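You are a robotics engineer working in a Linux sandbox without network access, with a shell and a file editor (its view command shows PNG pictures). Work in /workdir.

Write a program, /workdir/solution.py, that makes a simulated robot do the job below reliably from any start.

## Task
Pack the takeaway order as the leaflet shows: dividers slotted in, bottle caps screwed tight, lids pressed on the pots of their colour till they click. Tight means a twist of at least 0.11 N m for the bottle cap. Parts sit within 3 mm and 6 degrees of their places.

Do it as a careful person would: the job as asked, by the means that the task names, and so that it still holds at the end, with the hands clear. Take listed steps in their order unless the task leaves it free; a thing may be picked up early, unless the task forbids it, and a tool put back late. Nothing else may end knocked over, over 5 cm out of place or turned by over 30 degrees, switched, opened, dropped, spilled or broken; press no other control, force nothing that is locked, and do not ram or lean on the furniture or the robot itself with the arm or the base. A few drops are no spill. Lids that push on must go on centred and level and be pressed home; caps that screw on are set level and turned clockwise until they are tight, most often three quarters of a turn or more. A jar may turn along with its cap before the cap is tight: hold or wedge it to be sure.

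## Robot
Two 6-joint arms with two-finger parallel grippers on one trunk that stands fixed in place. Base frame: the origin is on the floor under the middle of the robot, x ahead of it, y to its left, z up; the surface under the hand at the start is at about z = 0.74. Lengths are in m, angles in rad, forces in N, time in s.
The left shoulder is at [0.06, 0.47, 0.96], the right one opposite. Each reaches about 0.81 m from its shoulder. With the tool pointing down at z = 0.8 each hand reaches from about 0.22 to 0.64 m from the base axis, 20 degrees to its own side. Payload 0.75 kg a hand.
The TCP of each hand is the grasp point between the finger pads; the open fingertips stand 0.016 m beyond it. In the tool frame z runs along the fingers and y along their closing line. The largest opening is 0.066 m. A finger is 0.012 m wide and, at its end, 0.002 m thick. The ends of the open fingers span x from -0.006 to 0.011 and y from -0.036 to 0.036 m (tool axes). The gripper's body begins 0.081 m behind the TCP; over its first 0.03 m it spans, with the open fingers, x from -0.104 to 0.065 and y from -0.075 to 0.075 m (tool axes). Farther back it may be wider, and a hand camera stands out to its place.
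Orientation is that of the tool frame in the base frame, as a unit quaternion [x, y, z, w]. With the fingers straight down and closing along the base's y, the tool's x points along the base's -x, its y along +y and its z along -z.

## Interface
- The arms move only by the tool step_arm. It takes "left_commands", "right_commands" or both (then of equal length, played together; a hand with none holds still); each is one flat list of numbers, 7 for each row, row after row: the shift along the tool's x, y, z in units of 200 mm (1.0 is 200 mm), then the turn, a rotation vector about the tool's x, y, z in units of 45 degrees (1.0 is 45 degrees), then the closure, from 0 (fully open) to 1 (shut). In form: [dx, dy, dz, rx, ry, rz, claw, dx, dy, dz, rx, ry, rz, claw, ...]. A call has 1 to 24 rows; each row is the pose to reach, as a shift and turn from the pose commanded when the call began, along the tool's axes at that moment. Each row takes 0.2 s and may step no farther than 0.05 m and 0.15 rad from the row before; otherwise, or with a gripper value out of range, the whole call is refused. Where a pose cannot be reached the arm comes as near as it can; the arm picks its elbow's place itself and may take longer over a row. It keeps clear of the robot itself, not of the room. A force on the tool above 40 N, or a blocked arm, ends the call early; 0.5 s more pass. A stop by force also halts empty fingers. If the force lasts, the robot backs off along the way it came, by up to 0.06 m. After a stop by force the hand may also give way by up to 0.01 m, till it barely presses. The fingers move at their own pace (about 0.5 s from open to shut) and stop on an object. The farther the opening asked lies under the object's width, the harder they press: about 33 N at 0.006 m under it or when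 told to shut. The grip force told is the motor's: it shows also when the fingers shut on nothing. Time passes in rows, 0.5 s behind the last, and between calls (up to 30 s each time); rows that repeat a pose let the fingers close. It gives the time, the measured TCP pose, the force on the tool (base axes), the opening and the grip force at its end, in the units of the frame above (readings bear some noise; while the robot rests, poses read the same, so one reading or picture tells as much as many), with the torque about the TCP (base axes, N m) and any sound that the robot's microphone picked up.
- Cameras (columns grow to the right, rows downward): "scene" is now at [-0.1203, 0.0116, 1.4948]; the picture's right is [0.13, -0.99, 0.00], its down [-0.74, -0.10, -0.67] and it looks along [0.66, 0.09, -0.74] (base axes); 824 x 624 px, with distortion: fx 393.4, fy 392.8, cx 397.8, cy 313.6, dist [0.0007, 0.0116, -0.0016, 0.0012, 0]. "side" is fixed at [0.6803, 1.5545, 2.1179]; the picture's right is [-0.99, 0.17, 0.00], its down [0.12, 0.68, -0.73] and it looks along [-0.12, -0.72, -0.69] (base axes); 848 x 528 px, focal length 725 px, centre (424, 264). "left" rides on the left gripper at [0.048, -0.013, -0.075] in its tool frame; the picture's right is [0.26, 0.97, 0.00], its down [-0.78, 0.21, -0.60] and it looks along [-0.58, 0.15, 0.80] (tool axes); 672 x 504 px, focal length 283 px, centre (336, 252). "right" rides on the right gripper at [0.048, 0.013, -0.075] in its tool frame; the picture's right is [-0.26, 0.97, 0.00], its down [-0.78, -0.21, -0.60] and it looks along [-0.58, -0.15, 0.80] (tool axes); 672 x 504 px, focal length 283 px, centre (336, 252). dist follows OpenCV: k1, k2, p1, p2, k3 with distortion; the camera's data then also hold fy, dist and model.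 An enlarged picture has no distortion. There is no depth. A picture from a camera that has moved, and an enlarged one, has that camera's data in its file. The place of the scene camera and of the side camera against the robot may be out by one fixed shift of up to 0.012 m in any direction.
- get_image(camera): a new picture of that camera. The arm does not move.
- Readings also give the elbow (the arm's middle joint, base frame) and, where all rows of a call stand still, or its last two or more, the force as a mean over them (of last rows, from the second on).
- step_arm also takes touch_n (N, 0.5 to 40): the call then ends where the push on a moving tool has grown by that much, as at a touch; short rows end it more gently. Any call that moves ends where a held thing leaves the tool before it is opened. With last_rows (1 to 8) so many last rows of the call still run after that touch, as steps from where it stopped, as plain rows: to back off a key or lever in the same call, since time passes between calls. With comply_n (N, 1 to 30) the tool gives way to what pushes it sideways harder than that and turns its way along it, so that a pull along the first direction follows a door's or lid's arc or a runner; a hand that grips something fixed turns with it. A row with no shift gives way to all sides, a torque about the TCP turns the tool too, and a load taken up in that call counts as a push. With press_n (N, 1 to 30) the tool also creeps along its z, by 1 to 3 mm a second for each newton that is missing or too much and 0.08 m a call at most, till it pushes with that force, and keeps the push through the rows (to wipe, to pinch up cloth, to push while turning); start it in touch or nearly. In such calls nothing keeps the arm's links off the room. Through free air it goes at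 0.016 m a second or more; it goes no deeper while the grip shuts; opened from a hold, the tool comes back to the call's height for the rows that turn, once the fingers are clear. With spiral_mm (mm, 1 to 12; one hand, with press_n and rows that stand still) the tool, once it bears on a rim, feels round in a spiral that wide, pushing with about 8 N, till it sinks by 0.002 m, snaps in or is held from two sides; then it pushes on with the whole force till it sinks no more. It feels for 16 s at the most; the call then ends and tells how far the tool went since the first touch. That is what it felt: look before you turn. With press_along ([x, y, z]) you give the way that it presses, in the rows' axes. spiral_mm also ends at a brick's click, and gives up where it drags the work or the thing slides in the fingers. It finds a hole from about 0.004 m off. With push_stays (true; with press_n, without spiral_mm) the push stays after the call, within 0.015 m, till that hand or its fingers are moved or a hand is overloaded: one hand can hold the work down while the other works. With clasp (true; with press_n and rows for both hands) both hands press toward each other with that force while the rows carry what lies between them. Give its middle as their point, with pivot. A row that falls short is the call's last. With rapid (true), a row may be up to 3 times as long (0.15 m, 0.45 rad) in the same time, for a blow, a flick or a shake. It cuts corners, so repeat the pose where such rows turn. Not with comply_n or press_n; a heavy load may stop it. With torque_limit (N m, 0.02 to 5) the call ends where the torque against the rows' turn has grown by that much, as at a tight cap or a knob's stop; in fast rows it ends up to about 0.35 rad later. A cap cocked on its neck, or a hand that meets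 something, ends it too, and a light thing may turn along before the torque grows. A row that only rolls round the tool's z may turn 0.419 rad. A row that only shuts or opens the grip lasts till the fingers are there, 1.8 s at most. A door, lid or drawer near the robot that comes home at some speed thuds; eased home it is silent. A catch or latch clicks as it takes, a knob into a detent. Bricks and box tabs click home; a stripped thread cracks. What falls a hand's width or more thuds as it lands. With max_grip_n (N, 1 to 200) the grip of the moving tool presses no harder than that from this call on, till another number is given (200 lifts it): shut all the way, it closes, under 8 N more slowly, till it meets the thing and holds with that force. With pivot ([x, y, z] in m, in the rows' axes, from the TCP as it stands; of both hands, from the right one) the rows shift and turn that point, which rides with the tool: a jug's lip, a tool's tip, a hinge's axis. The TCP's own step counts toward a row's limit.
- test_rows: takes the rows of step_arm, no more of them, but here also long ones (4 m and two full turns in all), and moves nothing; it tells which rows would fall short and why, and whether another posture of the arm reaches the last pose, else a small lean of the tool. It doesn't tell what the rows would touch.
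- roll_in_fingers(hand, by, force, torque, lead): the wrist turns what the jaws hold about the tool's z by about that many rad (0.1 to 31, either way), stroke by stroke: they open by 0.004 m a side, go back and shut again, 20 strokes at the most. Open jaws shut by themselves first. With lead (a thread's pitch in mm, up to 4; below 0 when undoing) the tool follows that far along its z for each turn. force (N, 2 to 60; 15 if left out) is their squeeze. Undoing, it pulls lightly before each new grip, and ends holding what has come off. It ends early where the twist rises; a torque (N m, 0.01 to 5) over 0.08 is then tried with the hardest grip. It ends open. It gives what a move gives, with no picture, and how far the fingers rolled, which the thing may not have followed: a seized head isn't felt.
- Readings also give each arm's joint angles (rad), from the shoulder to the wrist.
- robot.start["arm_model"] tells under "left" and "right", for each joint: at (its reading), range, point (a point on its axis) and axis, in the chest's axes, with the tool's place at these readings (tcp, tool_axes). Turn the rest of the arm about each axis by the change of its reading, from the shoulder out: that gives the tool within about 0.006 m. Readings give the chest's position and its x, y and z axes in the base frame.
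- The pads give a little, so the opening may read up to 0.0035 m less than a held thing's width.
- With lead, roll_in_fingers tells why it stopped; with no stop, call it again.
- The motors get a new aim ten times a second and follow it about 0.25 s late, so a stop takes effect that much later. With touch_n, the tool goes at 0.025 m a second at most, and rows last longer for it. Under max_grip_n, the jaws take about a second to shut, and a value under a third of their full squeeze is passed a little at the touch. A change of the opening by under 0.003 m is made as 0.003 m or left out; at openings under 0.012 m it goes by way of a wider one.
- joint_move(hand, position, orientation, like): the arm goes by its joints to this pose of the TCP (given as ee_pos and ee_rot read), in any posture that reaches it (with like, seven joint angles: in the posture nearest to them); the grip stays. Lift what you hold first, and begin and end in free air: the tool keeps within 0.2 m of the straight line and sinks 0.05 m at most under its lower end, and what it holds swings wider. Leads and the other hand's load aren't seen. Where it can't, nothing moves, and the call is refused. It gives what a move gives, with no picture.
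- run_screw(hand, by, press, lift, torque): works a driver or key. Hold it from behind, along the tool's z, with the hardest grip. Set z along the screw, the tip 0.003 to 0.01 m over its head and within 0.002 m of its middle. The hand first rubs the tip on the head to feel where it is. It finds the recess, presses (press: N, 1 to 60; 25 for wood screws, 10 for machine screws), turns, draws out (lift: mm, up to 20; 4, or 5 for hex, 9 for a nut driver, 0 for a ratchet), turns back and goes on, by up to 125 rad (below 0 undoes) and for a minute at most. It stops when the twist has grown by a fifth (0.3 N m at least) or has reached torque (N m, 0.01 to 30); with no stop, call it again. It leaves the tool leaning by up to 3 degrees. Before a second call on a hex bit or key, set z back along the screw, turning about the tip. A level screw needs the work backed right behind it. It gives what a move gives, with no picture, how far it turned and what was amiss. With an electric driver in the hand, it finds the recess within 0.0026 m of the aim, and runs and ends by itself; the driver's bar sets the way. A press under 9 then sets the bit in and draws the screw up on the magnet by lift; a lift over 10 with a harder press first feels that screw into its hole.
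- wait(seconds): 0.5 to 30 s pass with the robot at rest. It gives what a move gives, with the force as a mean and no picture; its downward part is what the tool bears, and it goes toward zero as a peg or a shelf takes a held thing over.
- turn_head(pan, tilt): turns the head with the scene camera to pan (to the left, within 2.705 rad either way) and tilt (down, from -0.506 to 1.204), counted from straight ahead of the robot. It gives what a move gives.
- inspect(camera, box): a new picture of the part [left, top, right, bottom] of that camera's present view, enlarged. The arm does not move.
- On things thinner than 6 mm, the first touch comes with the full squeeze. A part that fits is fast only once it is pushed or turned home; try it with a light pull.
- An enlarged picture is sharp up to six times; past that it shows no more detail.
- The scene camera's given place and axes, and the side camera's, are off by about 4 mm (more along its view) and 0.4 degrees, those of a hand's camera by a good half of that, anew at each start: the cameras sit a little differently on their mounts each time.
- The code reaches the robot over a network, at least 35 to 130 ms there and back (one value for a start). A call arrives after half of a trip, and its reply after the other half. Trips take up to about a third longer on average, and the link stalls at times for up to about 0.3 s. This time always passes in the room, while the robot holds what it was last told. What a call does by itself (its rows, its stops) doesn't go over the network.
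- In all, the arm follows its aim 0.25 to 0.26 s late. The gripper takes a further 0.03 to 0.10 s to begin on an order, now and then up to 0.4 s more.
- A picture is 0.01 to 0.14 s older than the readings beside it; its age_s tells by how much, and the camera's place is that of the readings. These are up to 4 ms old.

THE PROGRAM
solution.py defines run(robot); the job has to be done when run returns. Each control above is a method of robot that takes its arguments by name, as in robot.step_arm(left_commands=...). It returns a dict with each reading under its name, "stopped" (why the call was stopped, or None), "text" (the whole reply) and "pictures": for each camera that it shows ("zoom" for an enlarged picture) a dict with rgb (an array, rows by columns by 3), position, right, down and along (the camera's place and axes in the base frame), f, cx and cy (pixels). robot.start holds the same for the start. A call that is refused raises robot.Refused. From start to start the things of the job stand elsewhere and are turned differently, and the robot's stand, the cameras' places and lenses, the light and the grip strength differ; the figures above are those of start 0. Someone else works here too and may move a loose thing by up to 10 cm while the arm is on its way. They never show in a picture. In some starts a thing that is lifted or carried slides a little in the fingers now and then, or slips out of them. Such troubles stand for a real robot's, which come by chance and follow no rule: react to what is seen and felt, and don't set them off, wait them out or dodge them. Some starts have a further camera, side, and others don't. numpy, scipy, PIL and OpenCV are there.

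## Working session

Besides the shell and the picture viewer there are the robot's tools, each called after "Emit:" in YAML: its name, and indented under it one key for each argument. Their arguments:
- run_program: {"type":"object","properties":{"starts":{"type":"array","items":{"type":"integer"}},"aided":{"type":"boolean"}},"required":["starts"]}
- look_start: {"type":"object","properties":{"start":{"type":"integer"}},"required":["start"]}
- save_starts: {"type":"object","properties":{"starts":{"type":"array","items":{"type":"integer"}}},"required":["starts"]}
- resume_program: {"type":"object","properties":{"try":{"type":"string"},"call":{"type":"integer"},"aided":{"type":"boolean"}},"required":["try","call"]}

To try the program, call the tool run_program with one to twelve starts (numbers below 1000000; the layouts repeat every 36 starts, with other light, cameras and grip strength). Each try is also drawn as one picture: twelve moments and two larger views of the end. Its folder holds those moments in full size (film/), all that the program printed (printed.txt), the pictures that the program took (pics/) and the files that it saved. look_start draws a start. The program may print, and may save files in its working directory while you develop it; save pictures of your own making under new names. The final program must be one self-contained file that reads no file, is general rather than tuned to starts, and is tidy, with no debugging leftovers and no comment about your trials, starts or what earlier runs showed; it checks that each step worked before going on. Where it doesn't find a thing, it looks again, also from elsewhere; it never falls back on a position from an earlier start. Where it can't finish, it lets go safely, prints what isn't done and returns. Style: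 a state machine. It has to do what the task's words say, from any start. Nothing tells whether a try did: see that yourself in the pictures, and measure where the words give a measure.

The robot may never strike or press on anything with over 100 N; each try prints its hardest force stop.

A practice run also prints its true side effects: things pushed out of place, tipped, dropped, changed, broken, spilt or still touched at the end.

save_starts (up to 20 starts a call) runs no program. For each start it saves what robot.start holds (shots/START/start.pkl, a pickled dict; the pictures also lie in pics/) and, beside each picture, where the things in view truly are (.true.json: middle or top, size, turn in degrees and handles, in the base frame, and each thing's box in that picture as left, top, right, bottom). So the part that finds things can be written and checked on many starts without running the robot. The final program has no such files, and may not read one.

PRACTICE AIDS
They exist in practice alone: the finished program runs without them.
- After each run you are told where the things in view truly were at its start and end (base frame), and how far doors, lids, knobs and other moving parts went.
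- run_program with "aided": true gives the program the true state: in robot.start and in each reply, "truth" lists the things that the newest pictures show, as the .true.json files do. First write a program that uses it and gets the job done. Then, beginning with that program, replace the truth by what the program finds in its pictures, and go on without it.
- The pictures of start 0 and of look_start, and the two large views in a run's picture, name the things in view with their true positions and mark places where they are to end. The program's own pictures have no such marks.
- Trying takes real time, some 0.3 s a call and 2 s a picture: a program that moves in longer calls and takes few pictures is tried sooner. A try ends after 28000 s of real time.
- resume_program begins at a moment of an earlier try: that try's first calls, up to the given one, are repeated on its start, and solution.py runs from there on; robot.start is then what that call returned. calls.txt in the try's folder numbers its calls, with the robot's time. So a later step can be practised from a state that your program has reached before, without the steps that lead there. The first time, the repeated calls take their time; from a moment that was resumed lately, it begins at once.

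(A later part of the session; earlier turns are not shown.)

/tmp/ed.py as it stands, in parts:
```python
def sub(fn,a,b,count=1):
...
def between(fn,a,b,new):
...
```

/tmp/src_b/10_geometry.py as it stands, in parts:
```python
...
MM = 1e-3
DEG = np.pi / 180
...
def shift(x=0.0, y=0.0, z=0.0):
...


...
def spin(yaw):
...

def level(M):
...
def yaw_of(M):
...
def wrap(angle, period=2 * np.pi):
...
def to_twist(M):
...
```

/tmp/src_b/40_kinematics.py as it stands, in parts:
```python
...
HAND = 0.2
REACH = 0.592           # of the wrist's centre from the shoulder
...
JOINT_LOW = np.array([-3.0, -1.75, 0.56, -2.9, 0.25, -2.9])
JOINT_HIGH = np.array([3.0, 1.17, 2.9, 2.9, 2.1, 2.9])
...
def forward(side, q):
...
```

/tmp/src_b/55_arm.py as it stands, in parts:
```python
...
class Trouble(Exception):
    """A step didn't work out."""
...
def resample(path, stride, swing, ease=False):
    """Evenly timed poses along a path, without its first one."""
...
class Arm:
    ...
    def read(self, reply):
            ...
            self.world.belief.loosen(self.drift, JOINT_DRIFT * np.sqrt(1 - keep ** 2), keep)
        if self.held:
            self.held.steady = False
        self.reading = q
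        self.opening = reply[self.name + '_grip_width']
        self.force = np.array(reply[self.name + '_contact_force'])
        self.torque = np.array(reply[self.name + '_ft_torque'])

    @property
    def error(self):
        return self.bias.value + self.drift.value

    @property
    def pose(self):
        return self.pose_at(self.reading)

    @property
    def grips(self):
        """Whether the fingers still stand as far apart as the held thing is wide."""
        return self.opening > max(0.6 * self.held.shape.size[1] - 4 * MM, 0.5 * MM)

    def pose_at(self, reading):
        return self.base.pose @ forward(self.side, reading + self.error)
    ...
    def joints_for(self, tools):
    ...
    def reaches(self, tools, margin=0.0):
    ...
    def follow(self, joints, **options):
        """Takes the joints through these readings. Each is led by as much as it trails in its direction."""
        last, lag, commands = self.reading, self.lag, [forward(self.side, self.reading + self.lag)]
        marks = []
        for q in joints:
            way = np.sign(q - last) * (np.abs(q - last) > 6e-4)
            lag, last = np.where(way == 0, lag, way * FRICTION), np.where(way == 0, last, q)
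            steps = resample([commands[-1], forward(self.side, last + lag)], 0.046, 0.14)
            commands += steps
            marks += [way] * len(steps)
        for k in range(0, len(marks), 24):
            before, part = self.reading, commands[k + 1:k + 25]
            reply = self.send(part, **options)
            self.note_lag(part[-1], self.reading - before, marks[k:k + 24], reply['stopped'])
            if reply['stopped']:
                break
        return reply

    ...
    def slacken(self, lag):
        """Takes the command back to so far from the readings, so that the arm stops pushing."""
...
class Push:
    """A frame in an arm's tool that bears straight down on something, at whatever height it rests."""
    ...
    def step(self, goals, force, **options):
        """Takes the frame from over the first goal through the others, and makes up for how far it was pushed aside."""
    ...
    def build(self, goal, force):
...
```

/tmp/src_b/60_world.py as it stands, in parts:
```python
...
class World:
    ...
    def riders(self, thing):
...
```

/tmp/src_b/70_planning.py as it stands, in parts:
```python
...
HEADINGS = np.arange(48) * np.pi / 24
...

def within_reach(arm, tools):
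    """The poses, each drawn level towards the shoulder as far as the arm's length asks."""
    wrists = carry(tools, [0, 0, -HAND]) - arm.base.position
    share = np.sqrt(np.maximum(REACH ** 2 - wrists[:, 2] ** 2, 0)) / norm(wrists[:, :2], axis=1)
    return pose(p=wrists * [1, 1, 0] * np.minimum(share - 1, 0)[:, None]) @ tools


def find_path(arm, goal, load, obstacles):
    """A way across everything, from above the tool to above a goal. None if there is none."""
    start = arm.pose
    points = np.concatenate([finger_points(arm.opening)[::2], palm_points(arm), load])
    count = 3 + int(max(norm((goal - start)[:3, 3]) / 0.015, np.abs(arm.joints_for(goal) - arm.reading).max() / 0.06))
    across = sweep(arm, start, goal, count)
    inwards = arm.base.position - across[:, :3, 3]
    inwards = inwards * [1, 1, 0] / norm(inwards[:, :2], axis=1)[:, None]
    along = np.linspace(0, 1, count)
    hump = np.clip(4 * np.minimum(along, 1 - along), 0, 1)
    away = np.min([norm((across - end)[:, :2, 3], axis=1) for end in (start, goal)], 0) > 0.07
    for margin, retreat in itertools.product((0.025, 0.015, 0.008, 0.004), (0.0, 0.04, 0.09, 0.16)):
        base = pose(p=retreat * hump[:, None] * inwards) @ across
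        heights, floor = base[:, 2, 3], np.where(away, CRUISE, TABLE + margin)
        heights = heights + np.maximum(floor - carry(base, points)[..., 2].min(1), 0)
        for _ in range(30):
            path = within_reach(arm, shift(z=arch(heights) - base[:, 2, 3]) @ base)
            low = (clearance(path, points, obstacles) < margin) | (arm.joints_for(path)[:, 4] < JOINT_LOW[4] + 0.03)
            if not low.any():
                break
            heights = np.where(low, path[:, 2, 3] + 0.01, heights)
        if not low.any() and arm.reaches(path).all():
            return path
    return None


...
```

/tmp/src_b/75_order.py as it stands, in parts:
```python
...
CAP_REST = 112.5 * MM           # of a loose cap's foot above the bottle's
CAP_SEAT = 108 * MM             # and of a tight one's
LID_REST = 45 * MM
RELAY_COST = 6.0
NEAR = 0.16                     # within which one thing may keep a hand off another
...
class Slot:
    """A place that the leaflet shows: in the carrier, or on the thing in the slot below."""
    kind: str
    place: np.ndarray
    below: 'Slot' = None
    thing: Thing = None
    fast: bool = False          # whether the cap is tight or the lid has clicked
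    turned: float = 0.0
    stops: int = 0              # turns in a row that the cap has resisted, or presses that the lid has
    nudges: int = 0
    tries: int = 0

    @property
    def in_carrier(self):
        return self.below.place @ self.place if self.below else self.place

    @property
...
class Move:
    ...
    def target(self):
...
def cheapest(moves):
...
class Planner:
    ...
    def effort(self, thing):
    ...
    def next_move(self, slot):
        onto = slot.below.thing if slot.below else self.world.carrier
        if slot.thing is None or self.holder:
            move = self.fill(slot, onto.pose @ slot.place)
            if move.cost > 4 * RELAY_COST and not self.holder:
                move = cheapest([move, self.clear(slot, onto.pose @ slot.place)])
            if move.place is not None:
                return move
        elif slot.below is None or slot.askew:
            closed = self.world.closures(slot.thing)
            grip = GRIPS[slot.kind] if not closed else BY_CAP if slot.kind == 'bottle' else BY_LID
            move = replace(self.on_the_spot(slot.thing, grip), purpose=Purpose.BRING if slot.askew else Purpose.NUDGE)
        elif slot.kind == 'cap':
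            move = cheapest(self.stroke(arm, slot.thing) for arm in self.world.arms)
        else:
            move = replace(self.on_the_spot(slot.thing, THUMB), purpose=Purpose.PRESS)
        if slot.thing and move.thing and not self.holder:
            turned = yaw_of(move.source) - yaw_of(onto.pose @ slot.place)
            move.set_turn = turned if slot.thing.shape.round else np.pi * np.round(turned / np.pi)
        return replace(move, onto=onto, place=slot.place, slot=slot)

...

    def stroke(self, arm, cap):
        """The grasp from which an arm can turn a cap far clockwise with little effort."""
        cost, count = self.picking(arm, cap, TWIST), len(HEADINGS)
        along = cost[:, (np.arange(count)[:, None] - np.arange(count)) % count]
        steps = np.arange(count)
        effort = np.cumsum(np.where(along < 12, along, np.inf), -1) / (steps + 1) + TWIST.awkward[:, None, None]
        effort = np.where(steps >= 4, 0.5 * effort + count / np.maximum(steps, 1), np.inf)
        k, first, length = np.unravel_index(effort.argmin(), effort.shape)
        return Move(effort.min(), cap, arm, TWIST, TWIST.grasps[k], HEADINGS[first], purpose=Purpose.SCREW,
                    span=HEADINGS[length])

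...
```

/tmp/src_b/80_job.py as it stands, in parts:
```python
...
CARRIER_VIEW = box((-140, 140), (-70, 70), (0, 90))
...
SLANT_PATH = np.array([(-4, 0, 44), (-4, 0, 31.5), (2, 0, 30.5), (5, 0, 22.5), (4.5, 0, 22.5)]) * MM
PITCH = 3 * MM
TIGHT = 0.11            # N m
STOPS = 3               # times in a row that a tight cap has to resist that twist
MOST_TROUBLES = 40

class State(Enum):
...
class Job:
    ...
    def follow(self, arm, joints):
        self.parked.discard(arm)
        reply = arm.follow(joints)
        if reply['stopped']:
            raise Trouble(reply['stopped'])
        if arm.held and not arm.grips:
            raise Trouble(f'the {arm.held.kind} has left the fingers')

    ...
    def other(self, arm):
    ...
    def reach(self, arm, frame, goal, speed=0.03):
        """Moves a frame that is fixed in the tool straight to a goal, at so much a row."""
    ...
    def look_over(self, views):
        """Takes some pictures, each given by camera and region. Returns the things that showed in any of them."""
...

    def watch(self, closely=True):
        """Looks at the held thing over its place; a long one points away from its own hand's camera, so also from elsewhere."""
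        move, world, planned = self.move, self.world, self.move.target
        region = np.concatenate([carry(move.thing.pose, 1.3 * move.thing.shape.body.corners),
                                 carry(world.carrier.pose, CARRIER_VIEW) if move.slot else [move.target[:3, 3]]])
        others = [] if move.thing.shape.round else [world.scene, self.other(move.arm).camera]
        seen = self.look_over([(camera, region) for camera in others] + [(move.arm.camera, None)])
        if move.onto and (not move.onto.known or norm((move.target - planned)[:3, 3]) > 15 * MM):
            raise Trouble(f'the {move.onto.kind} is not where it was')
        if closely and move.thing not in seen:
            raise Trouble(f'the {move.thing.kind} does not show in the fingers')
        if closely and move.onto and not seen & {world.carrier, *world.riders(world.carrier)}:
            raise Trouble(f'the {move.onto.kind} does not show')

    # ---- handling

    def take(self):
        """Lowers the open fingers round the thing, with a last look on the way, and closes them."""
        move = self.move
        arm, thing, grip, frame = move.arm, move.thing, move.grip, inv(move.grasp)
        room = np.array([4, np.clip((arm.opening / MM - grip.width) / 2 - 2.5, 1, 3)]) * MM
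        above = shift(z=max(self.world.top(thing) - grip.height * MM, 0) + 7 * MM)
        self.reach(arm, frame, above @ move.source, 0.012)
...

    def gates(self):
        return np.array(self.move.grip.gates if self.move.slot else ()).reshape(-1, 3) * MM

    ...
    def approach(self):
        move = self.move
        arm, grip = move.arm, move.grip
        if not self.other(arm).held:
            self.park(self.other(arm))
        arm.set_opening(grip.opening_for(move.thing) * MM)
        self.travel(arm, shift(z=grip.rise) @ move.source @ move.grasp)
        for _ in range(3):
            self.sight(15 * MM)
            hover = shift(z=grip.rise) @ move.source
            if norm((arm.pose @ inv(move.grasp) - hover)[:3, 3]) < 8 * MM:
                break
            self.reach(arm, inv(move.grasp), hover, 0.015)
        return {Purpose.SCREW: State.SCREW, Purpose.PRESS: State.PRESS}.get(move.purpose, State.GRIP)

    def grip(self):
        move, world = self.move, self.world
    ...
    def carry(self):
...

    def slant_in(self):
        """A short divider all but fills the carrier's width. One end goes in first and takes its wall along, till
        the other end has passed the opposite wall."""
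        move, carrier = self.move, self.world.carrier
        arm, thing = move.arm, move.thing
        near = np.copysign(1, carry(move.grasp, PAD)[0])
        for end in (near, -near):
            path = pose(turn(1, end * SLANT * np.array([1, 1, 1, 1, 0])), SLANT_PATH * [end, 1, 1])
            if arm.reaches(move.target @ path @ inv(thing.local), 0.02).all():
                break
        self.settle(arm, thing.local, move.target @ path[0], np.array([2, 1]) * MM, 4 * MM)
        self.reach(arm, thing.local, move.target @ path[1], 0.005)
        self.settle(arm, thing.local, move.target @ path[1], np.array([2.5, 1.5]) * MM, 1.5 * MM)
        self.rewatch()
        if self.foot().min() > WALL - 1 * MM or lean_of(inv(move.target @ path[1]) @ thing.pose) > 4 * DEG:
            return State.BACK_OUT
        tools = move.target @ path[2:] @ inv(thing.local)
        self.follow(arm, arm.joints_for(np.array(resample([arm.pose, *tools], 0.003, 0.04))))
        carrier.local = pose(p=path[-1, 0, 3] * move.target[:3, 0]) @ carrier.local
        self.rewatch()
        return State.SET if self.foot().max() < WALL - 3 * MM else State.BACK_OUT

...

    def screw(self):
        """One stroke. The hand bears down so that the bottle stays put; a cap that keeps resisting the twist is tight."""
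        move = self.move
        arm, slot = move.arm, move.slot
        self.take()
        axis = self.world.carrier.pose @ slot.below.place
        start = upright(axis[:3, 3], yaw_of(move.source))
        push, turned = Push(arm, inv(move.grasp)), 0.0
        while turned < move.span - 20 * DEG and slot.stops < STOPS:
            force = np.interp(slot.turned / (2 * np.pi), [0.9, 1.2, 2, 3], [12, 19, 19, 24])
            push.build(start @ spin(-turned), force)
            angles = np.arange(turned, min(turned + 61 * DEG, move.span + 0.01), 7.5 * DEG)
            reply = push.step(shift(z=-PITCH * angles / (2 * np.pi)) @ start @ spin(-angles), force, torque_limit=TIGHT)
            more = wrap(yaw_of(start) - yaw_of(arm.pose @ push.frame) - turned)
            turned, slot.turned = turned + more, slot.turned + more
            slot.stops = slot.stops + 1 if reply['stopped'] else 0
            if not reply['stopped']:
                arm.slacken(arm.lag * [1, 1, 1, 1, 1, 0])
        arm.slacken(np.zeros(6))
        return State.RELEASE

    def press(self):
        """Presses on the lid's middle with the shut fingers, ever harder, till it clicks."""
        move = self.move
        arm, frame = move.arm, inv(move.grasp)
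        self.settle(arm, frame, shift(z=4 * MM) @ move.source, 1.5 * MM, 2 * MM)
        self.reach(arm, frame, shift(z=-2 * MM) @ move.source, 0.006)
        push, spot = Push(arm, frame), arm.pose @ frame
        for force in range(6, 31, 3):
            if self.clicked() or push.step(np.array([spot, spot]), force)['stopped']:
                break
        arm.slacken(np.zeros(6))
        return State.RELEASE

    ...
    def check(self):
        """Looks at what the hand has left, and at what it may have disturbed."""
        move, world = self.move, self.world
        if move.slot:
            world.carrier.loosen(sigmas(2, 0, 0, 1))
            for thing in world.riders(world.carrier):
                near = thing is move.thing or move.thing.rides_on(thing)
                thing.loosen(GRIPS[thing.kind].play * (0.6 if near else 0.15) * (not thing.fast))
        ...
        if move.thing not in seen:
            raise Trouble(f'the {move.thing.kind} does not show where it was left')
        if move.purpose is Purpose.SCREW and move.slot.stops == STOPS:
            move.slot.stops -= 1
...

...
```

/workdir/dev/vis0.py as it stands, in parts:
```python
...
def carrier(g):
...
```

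```bash
cd /workdir; export OMP_NUM_THREADS=1 OPENBLAS_NUM_THREADS=1; python3 - <<'E'
exec(open('/tmp/ed.py').read())
J='src/80_job.py'
# --- reach guard, slow stretched moves, wrist limit on paths
sub(J,"""        self.parked.discard(arm)
        reply = arm.follow(joints)
""","""        self.parked.discard(arm)
        low, high = np.minimum(JOINT_LOW, arm.reading), np.maximum(JOINT_HIGH, arm.reading)
        if np.abs(joints - np.clip(joints, low, high)).max() > 0.04:
            raise Trouble('the way is out of reach')
        reply = arm.follow(joints)
""")
sub('src/55_arm.py','''        """Takes the joints through these readings. Each is led by as much as it trails in its direction."""''',
'''        """Takes the joints through these readings. Each is led by as much as it trails in its direction.

        A stretched arm goes slowly, since its friction reads as a large force.
        """''')
sub('src/55_arm.py',"""            steps = resample([commands[-1], forward(self.side, last + lag)], 0.046, 0.14)
""","""            stride = np.interp(q[2], [0.62, 0.8], [0.015, 0.046])
            steps = resample([commands[-1], forward(self.side, last + lag)], stride, 0.14)
""")
between('src/70_planning.py',"def within_reach","def find_path",'''def within_reach(arm, tools):
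    """The poses, each drawn level towards the shoulder as far as the arm's length asks, and bent no more than the wrist can."""
    wrists = carry(tools, [0, 0, -HAND]) - arm.base.position
    share = np.sqrt(np.maximum(REACH ** 2 - wrists[:, 2] ** 2, 0)) / norm(wrists[:, :2], axis=1)
    tools = pose(p=wrists * [1, 1, 0] * np.minimum(share - 1, 0)[:, None]) @ tools
    joints, most = arm.joints_for(tools), JOINT_HIGH[4] - 0.01
    for k in np.flatnonzero((joints[:, 4] > most) & (joints[:, 4] < most + 0.3)):
        tools[k] = arm.pose_at(np.r_[joints[k, :4], most, joints[k, 5]])
    return tools


''')
# --- watch
between(J,"    def watch(self","    # ---- handling",'''    def watch(self, closely=True):
        """Looks at the held thing over its place. A long one points away from its hand's camera, so the others help."""
        move, world, planned = self.move, self.world, self.move.target
        region = np.concatenate([carry(move.thing.pose, 1.3 * move.thing.shape.body.corners),
                                 carry(world.carrier.pose, CARRIER_VIEW) if move.slot else [move.target[:3, 3]]])
        others = [] if move.thing.shape.round and not self.streak else [world.scene, self.other(move.arm).camera]
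        seen = self.look_over([(camera, region) for camera in others] + [(move.arm.camera, None)])
        if move.onto and (not move.onto.known or norm((move.target - planned)[:3, 3]) > 15 * MM):
            raise Trouble(f'the {move.onto.kind} is not where it was')
        if closely and move.thing not in seen and self.streak < 2:
            raise Trouble(f'the {move.thing.kind} does not show in the fingers')
        if closely and move.onto and not seen & {world.carrier, *world.riders(world.carrier)}:
            raise Trouble(f'the {move.onto.kind} does not show')

''')
sub(J,"""        for _ in range(3):
            self.reach(arm, thing.local, hover @ move.target, 0.015)
            self.watch()
            if norm((thing.pose - hover @ move.target)[:3, 3]) < 5 * MM:
                break
        return State.SLANT_IN""","""        for _ in range(3):
            if not self.holds_as_planned(hover):
                return State.CHOOSE
            self.reach(arm, thing.local, hover @ move.target, 0.015)
            self.watch()
            if norm((thing.pose - hover @ move.target)[:3, 3]) < 5 * MM and self.holds_as_planned(hover):
                return State.SLANT_IN if move.slot and thing.kind == 'short divider' else State.SET
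        return State.CHOOSE
XXX""")
between(J,"XXX","\n\n    def slant_in","")
sub(J,"""    def gates(self):""",'''    def holds_as_planned(self, hover):
        """Whether the held thing has slid so little that the move can still take it from above its place down to it."""
        move = self.move
        slid = to_twist(move.grasp @ move.thing.local)
        tools = np.array([hover @ move.target, move.target]) @ inv(move.thing.local)
        return norm(slid[:3]) < 12 * MM and norm(slid[3:]) < 10 * DEG and move.arm.reaches(tools).all()

    def gates(self):''')
# --- screw
between(J,"    def screw(self)","    def press(self)",'''    def screw(self):
        """One stroke, which ends where the cap resists. The hand bears down, so that the bottle stays put."""
        move = self.move
        arm, slot, snug = move.arm, move.slot, move.slot.snug
        self.take()
        push = Push(arm, inv(move.grasp) @ shift(x=carry(move.grasp @ inv(arm.pose), move.thing.position)[0]))
        start, turned = level(arm.pose @ push.frame), 0.0
        for end in np.linspace(0, move.span, 1 + int(np.ceil(move.span / (61 * DEG))))[1:]:
            push.build(start @ spin(-turned), FIRM if snug else GENTLE)
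            angles = np.linspace(turned, end, 2 + int((end - turned) / (7.6 * DEG)))
            goals = shift(z=-PITCH * angles / (2 * np.pi)) @ start @ spin(-angles)
            stopped = push.step(goals, push.force, torque_limit=TIGHT)['stopped']
            turned += wrap(yaw_of(start) - yaw_of(arm.pose @ push.frame) - turned)
            if stopped:
                break
        resisted = stopped or snug and arm.torque[2] > TIGHT + WRIST_FRICTION
        slot.turned += turned
        slot.stops = slot.stops + 1 if resisted else slot.stops * snug
        arm.slacken(np.zeros(6))
        return State.RELEASE

''')
sub(J,"""PITCH = 3 * MM
TIGHT = 0.11            # N m
STOPS = 3               # times in a row that a tight cap has to resist that twist
""","""GENTLE, FIRM = 12, 22   # N, on a cap that is run down and on one that is tightened
TIGHT = 0.11            # N m
WRIST_FRICTION = 0.15   # N m that friction may add to the twist's reading
STOPS = 2               # strokes that a tight cap has to resist
""")
sub(J,"move.slot.stops == STOPS:","move.slot.stops >= STOPS:")
O='src/75_order.py'
sub(O,"""LID_REST = 45 * MM
""","""PITCH = 3 * MM
RUN_DOWN = 2 * np.pi * (CAP_REST - CAP_SEAT) / PITCH - 20 * DEG     # the turn after which a cap begins to grip
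LID_REST = 45 * MM
""")
sub(O,"# turns in a row that the cap has resisted","# strokes that the cap has resisted")
sub(O,"""    @property
    def due(self):""",'''    @property
    def snug(self):
        """Whether the cap has been run down its thread."""
        return self.turned > RUN_DOWN - 30 * DEG

    @property
    def due(self):''')
sub(O,"move = cheapest(self.stroke(arm, slot.thing) for arm in self.world.arms)","""most = 45 * DEG if slot.snug else RUN_DOWN - slot.turned
            move = cheapest(self.stroke(arm, slot.thing, most) for arm in self.world.arms)""")
sub(O,'''    def stroke(self, arm, cap):
        """The grasp from which an arm can turn a cap far clockwise with little effort."""''','''    def stroke(self, arm, cap, most):
        """The grasp from which an arm can turn a cap far clockwise, up to some angle, with little effort."""''')
sub(O,"effort = np.where(steps >= 4, 0.5","effort = np.where((steps >= 4) & (HEADINGS < most + 1 * DEG), 0.5")
E
sed -n '/def carry(self)/,/def slant_in/p' src/80_job.py; cat dev/surveys.py | head -40; (timeout 560 python3 dev/surveys.py -a > /tmp/sa.txt) & timeout 560 python3 dev/surveys.py -b > /tmp/sb.txt; wait; cat /tmp/sa.txt /tmp/sb.txt | cut -c1-200
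```

```text
    def carry(self):
        move = self.move
        arm, thing = move.arm, move.thing
        hover = shift(z=self.gates()[:, 0].max(initial=0) + 10 * MM)
        self.park(self.other(arm))
        self.travel(arm, hover @ move.target @ inv(thing.local))
        if move.purpose is Purpose.OFFER:
            self.reach(arm, thing.local, move.target, 0.015)
            self.look_over([(camera, carry(thing.pose, 1.5 * thing.shape.body.corners))
                            for camera in (self.world.scene, self.other(arm).camera)])
            return State.CHOOSE
        self.watch(closely=False)
        for _ in range(3):
            if not self.holds_as_planned(hover):
                return State.CHOOSE
            self.reach(arm, thing.local, hover @ move.target, 0.015)
            self.watch()
            if norm((thing.pose - hover @ move.target)[:3, 3]) < 5 * MM and self.holds_as_planned(hover):
                return State.SLANT_IN if move.slot and thing.kind == 'short divider' else State.SET
        return State.CHOOSE


    def slant_in(self):
"""surveys.py [N...] [-v]: repeats logged first surveys; missing things and ghosts after each picture."""
exec(open('/workdir/dev/lib.py').read())
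def survey(n,verbose=False,upto=99):
    L=pickle.load(open(f'/workdir/surveys/{n}.pkl','rb'))
    class R: start=unpack(L[0][2])
    w=World(R); T={}; out=[]; t0=time.time(); ims=[]
    for _,_,r in L:
        for t in r.get('truth') or []: T[t['name'],tuple(np.round(t['centre'],2))]=t
    ab=lambda t:t.kind[:2]+t.kind.split()[-1][0]*(' ' in t.kind)
    def ghosts():
        g=[]
        for t in w.things:
            own=[x for x in T.values() if KIND.get(x['name'],x['name'])==t.kind]
            if t.known and own and min(norm(carry(t.pose,[0,0,t.shape.size[2]/2])-x['centre']) for x in own)>0.028: g.append(ab(t))
        return g
    for m,k,r in L[1:]:
        if 'left_ee_pos' in r: w.read(r)
        if m in('inspect','get_image'):
            pic=list(unpack(r)['pictures'].values())[0]; w.photograph=lambda c,a=None: pic
            cam=w.scene if k['camera']=='scene' else w.arms[k['camera']=='right'].camera
            if len(out)==upto: return w,cam,pic
            globals()['SPY']=[]; v=w.look(cam,None if m=='get_image' else 1)
            for kind,M,fit,sh in SPY if '-s' in sys.argv else []:
                own=[x for x in T.values() if KIND.get(x['name'],x['name'])==kind]
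                d=min(norm(carry(M,[0,0,SHAPES[kind].size[2]/2])-x['centre']) for x in own)/MM if own else -1
                open('/tmp/spy.txt','a').write('%s %d %s %.0f %d %d %.2f %.2f %.2f\n'%(n,len(out),kind.replace(' ','_'),d,fit.matched,fit.expected,*sh))
            out.append(','.join([ab(t) for t in w.things if not t.found]+['!'+g for g in ghosts()]))
            if verbose: ims.append(overlay(w,cam,v,pic))
    print('%3s %4.1fs'%(n,time.time()-t0),' | '.join(out),flush=True)
    if verbose: sheet(ims)
if __name__=='__main__' and sys.argv[0].endswith('surveys.py'):
    ns=[a for a in sys.argv[1:] if a[0]!='-'] or sorted([f.split('/')[-1][:-4] for f in glob.glob('/workdir/surveys/*.pkl')],key=int)
    if '-a' in sys.argv: ns=ns[::2]
    if '-b' in sys.argv: ns=ns[1::2]
    for n in ns: survey(n,'-v' in sys.argv)
  0  6.8s  |  |  |  |  | 
  2  6.0s ca |  |  |  |  | 
  4  6.2s  |  |  |  |  | 
  6  5.7s  |  |  |  |  | 
  8  6.0s  |  |  |  |  | 
 10  6.0s  |  |  |  |  | 
 12  5.6s grl |  |  |  |  | 
 14  6.3s  |  |  |  |  | 
 16  6.0s ca | ca | ca |  |  | 
  1  6.4s  |  |  |  |  | 
  3  5.8s  |  |  |  |  | 
  5  6.3s  |  |  |  |  | 
  7  6.3s  |  |  |  |  | 
  9  6.1s ca,ca,ca | ca,ca | ca,ca |  |  | 
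 11  5.6s  |  |  |  |  | 
 13  6.1s  |  |  |  |  | 
 15  6.2s  |  |  |  |  | 
 17  5.7s yep |  |  |  |  | 
```

```bash
cd /workdir; ls; ls src dev; wc -l src/*.py; cat /tmp/opt.py; cat dev/build.sh; ls runs | tail -20
```

```text
__pycache__
dev
pics
runs
shots
solution.py
src
start0
surveys
dev:
base.py
build.sh
calls.py
fitcmp.py
fits.py
harness.py
joints.py
jumps.py
kin0.py
lib.py
mksurveys.py
mont.py
plan.py
rec.py
refind.py
relook.py
resume.py
shots.py
show.py
slides.py
stats.py
strokes.py
surveys.py
synth.py
tight.py
track.py
truth.py
twist.py
vis0.py
x_cal.py
x_cap.py
x_lid.py
x_prof.py
x_run.py
x_sink.py
x_step.py
x_survey.py

src:
10_geometry.py
20_shapes.py
30_vision.py
40_kinematics.py
50_belief.py
55_arm.py
60_world.py
70_planning.py
75_order.py
80_job.py
   150 src/10_geometry.py
   147 src/20_shapes.py
   332 src/30_vision.py
    75 src/40_kinematics.py
   132 src/50_belief.py
   222 src/55_arm.py
   282 src/60_world.py
   177 src/70_planning.py
   324 src/75_order.py
   595 src/80_job.py
  2436 total
MOST=8
#!/bin/bash
# build.sh [extra files]: solution.py = src + extra
cd /workdir; cat src/[0-9]*.py "$@" > solution.py; python3 -m py_compile solution.py && wc -l solution.py
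023_start2
023_start3
023_start4
023_start5
023_start6
023_start7
023_start8
025_start8
026_start37
026_start38
026_start39
026_start40
026_start41
026_start42
026_start44
026_start45
026_start50
026_start51
026_start52
026_start53
```

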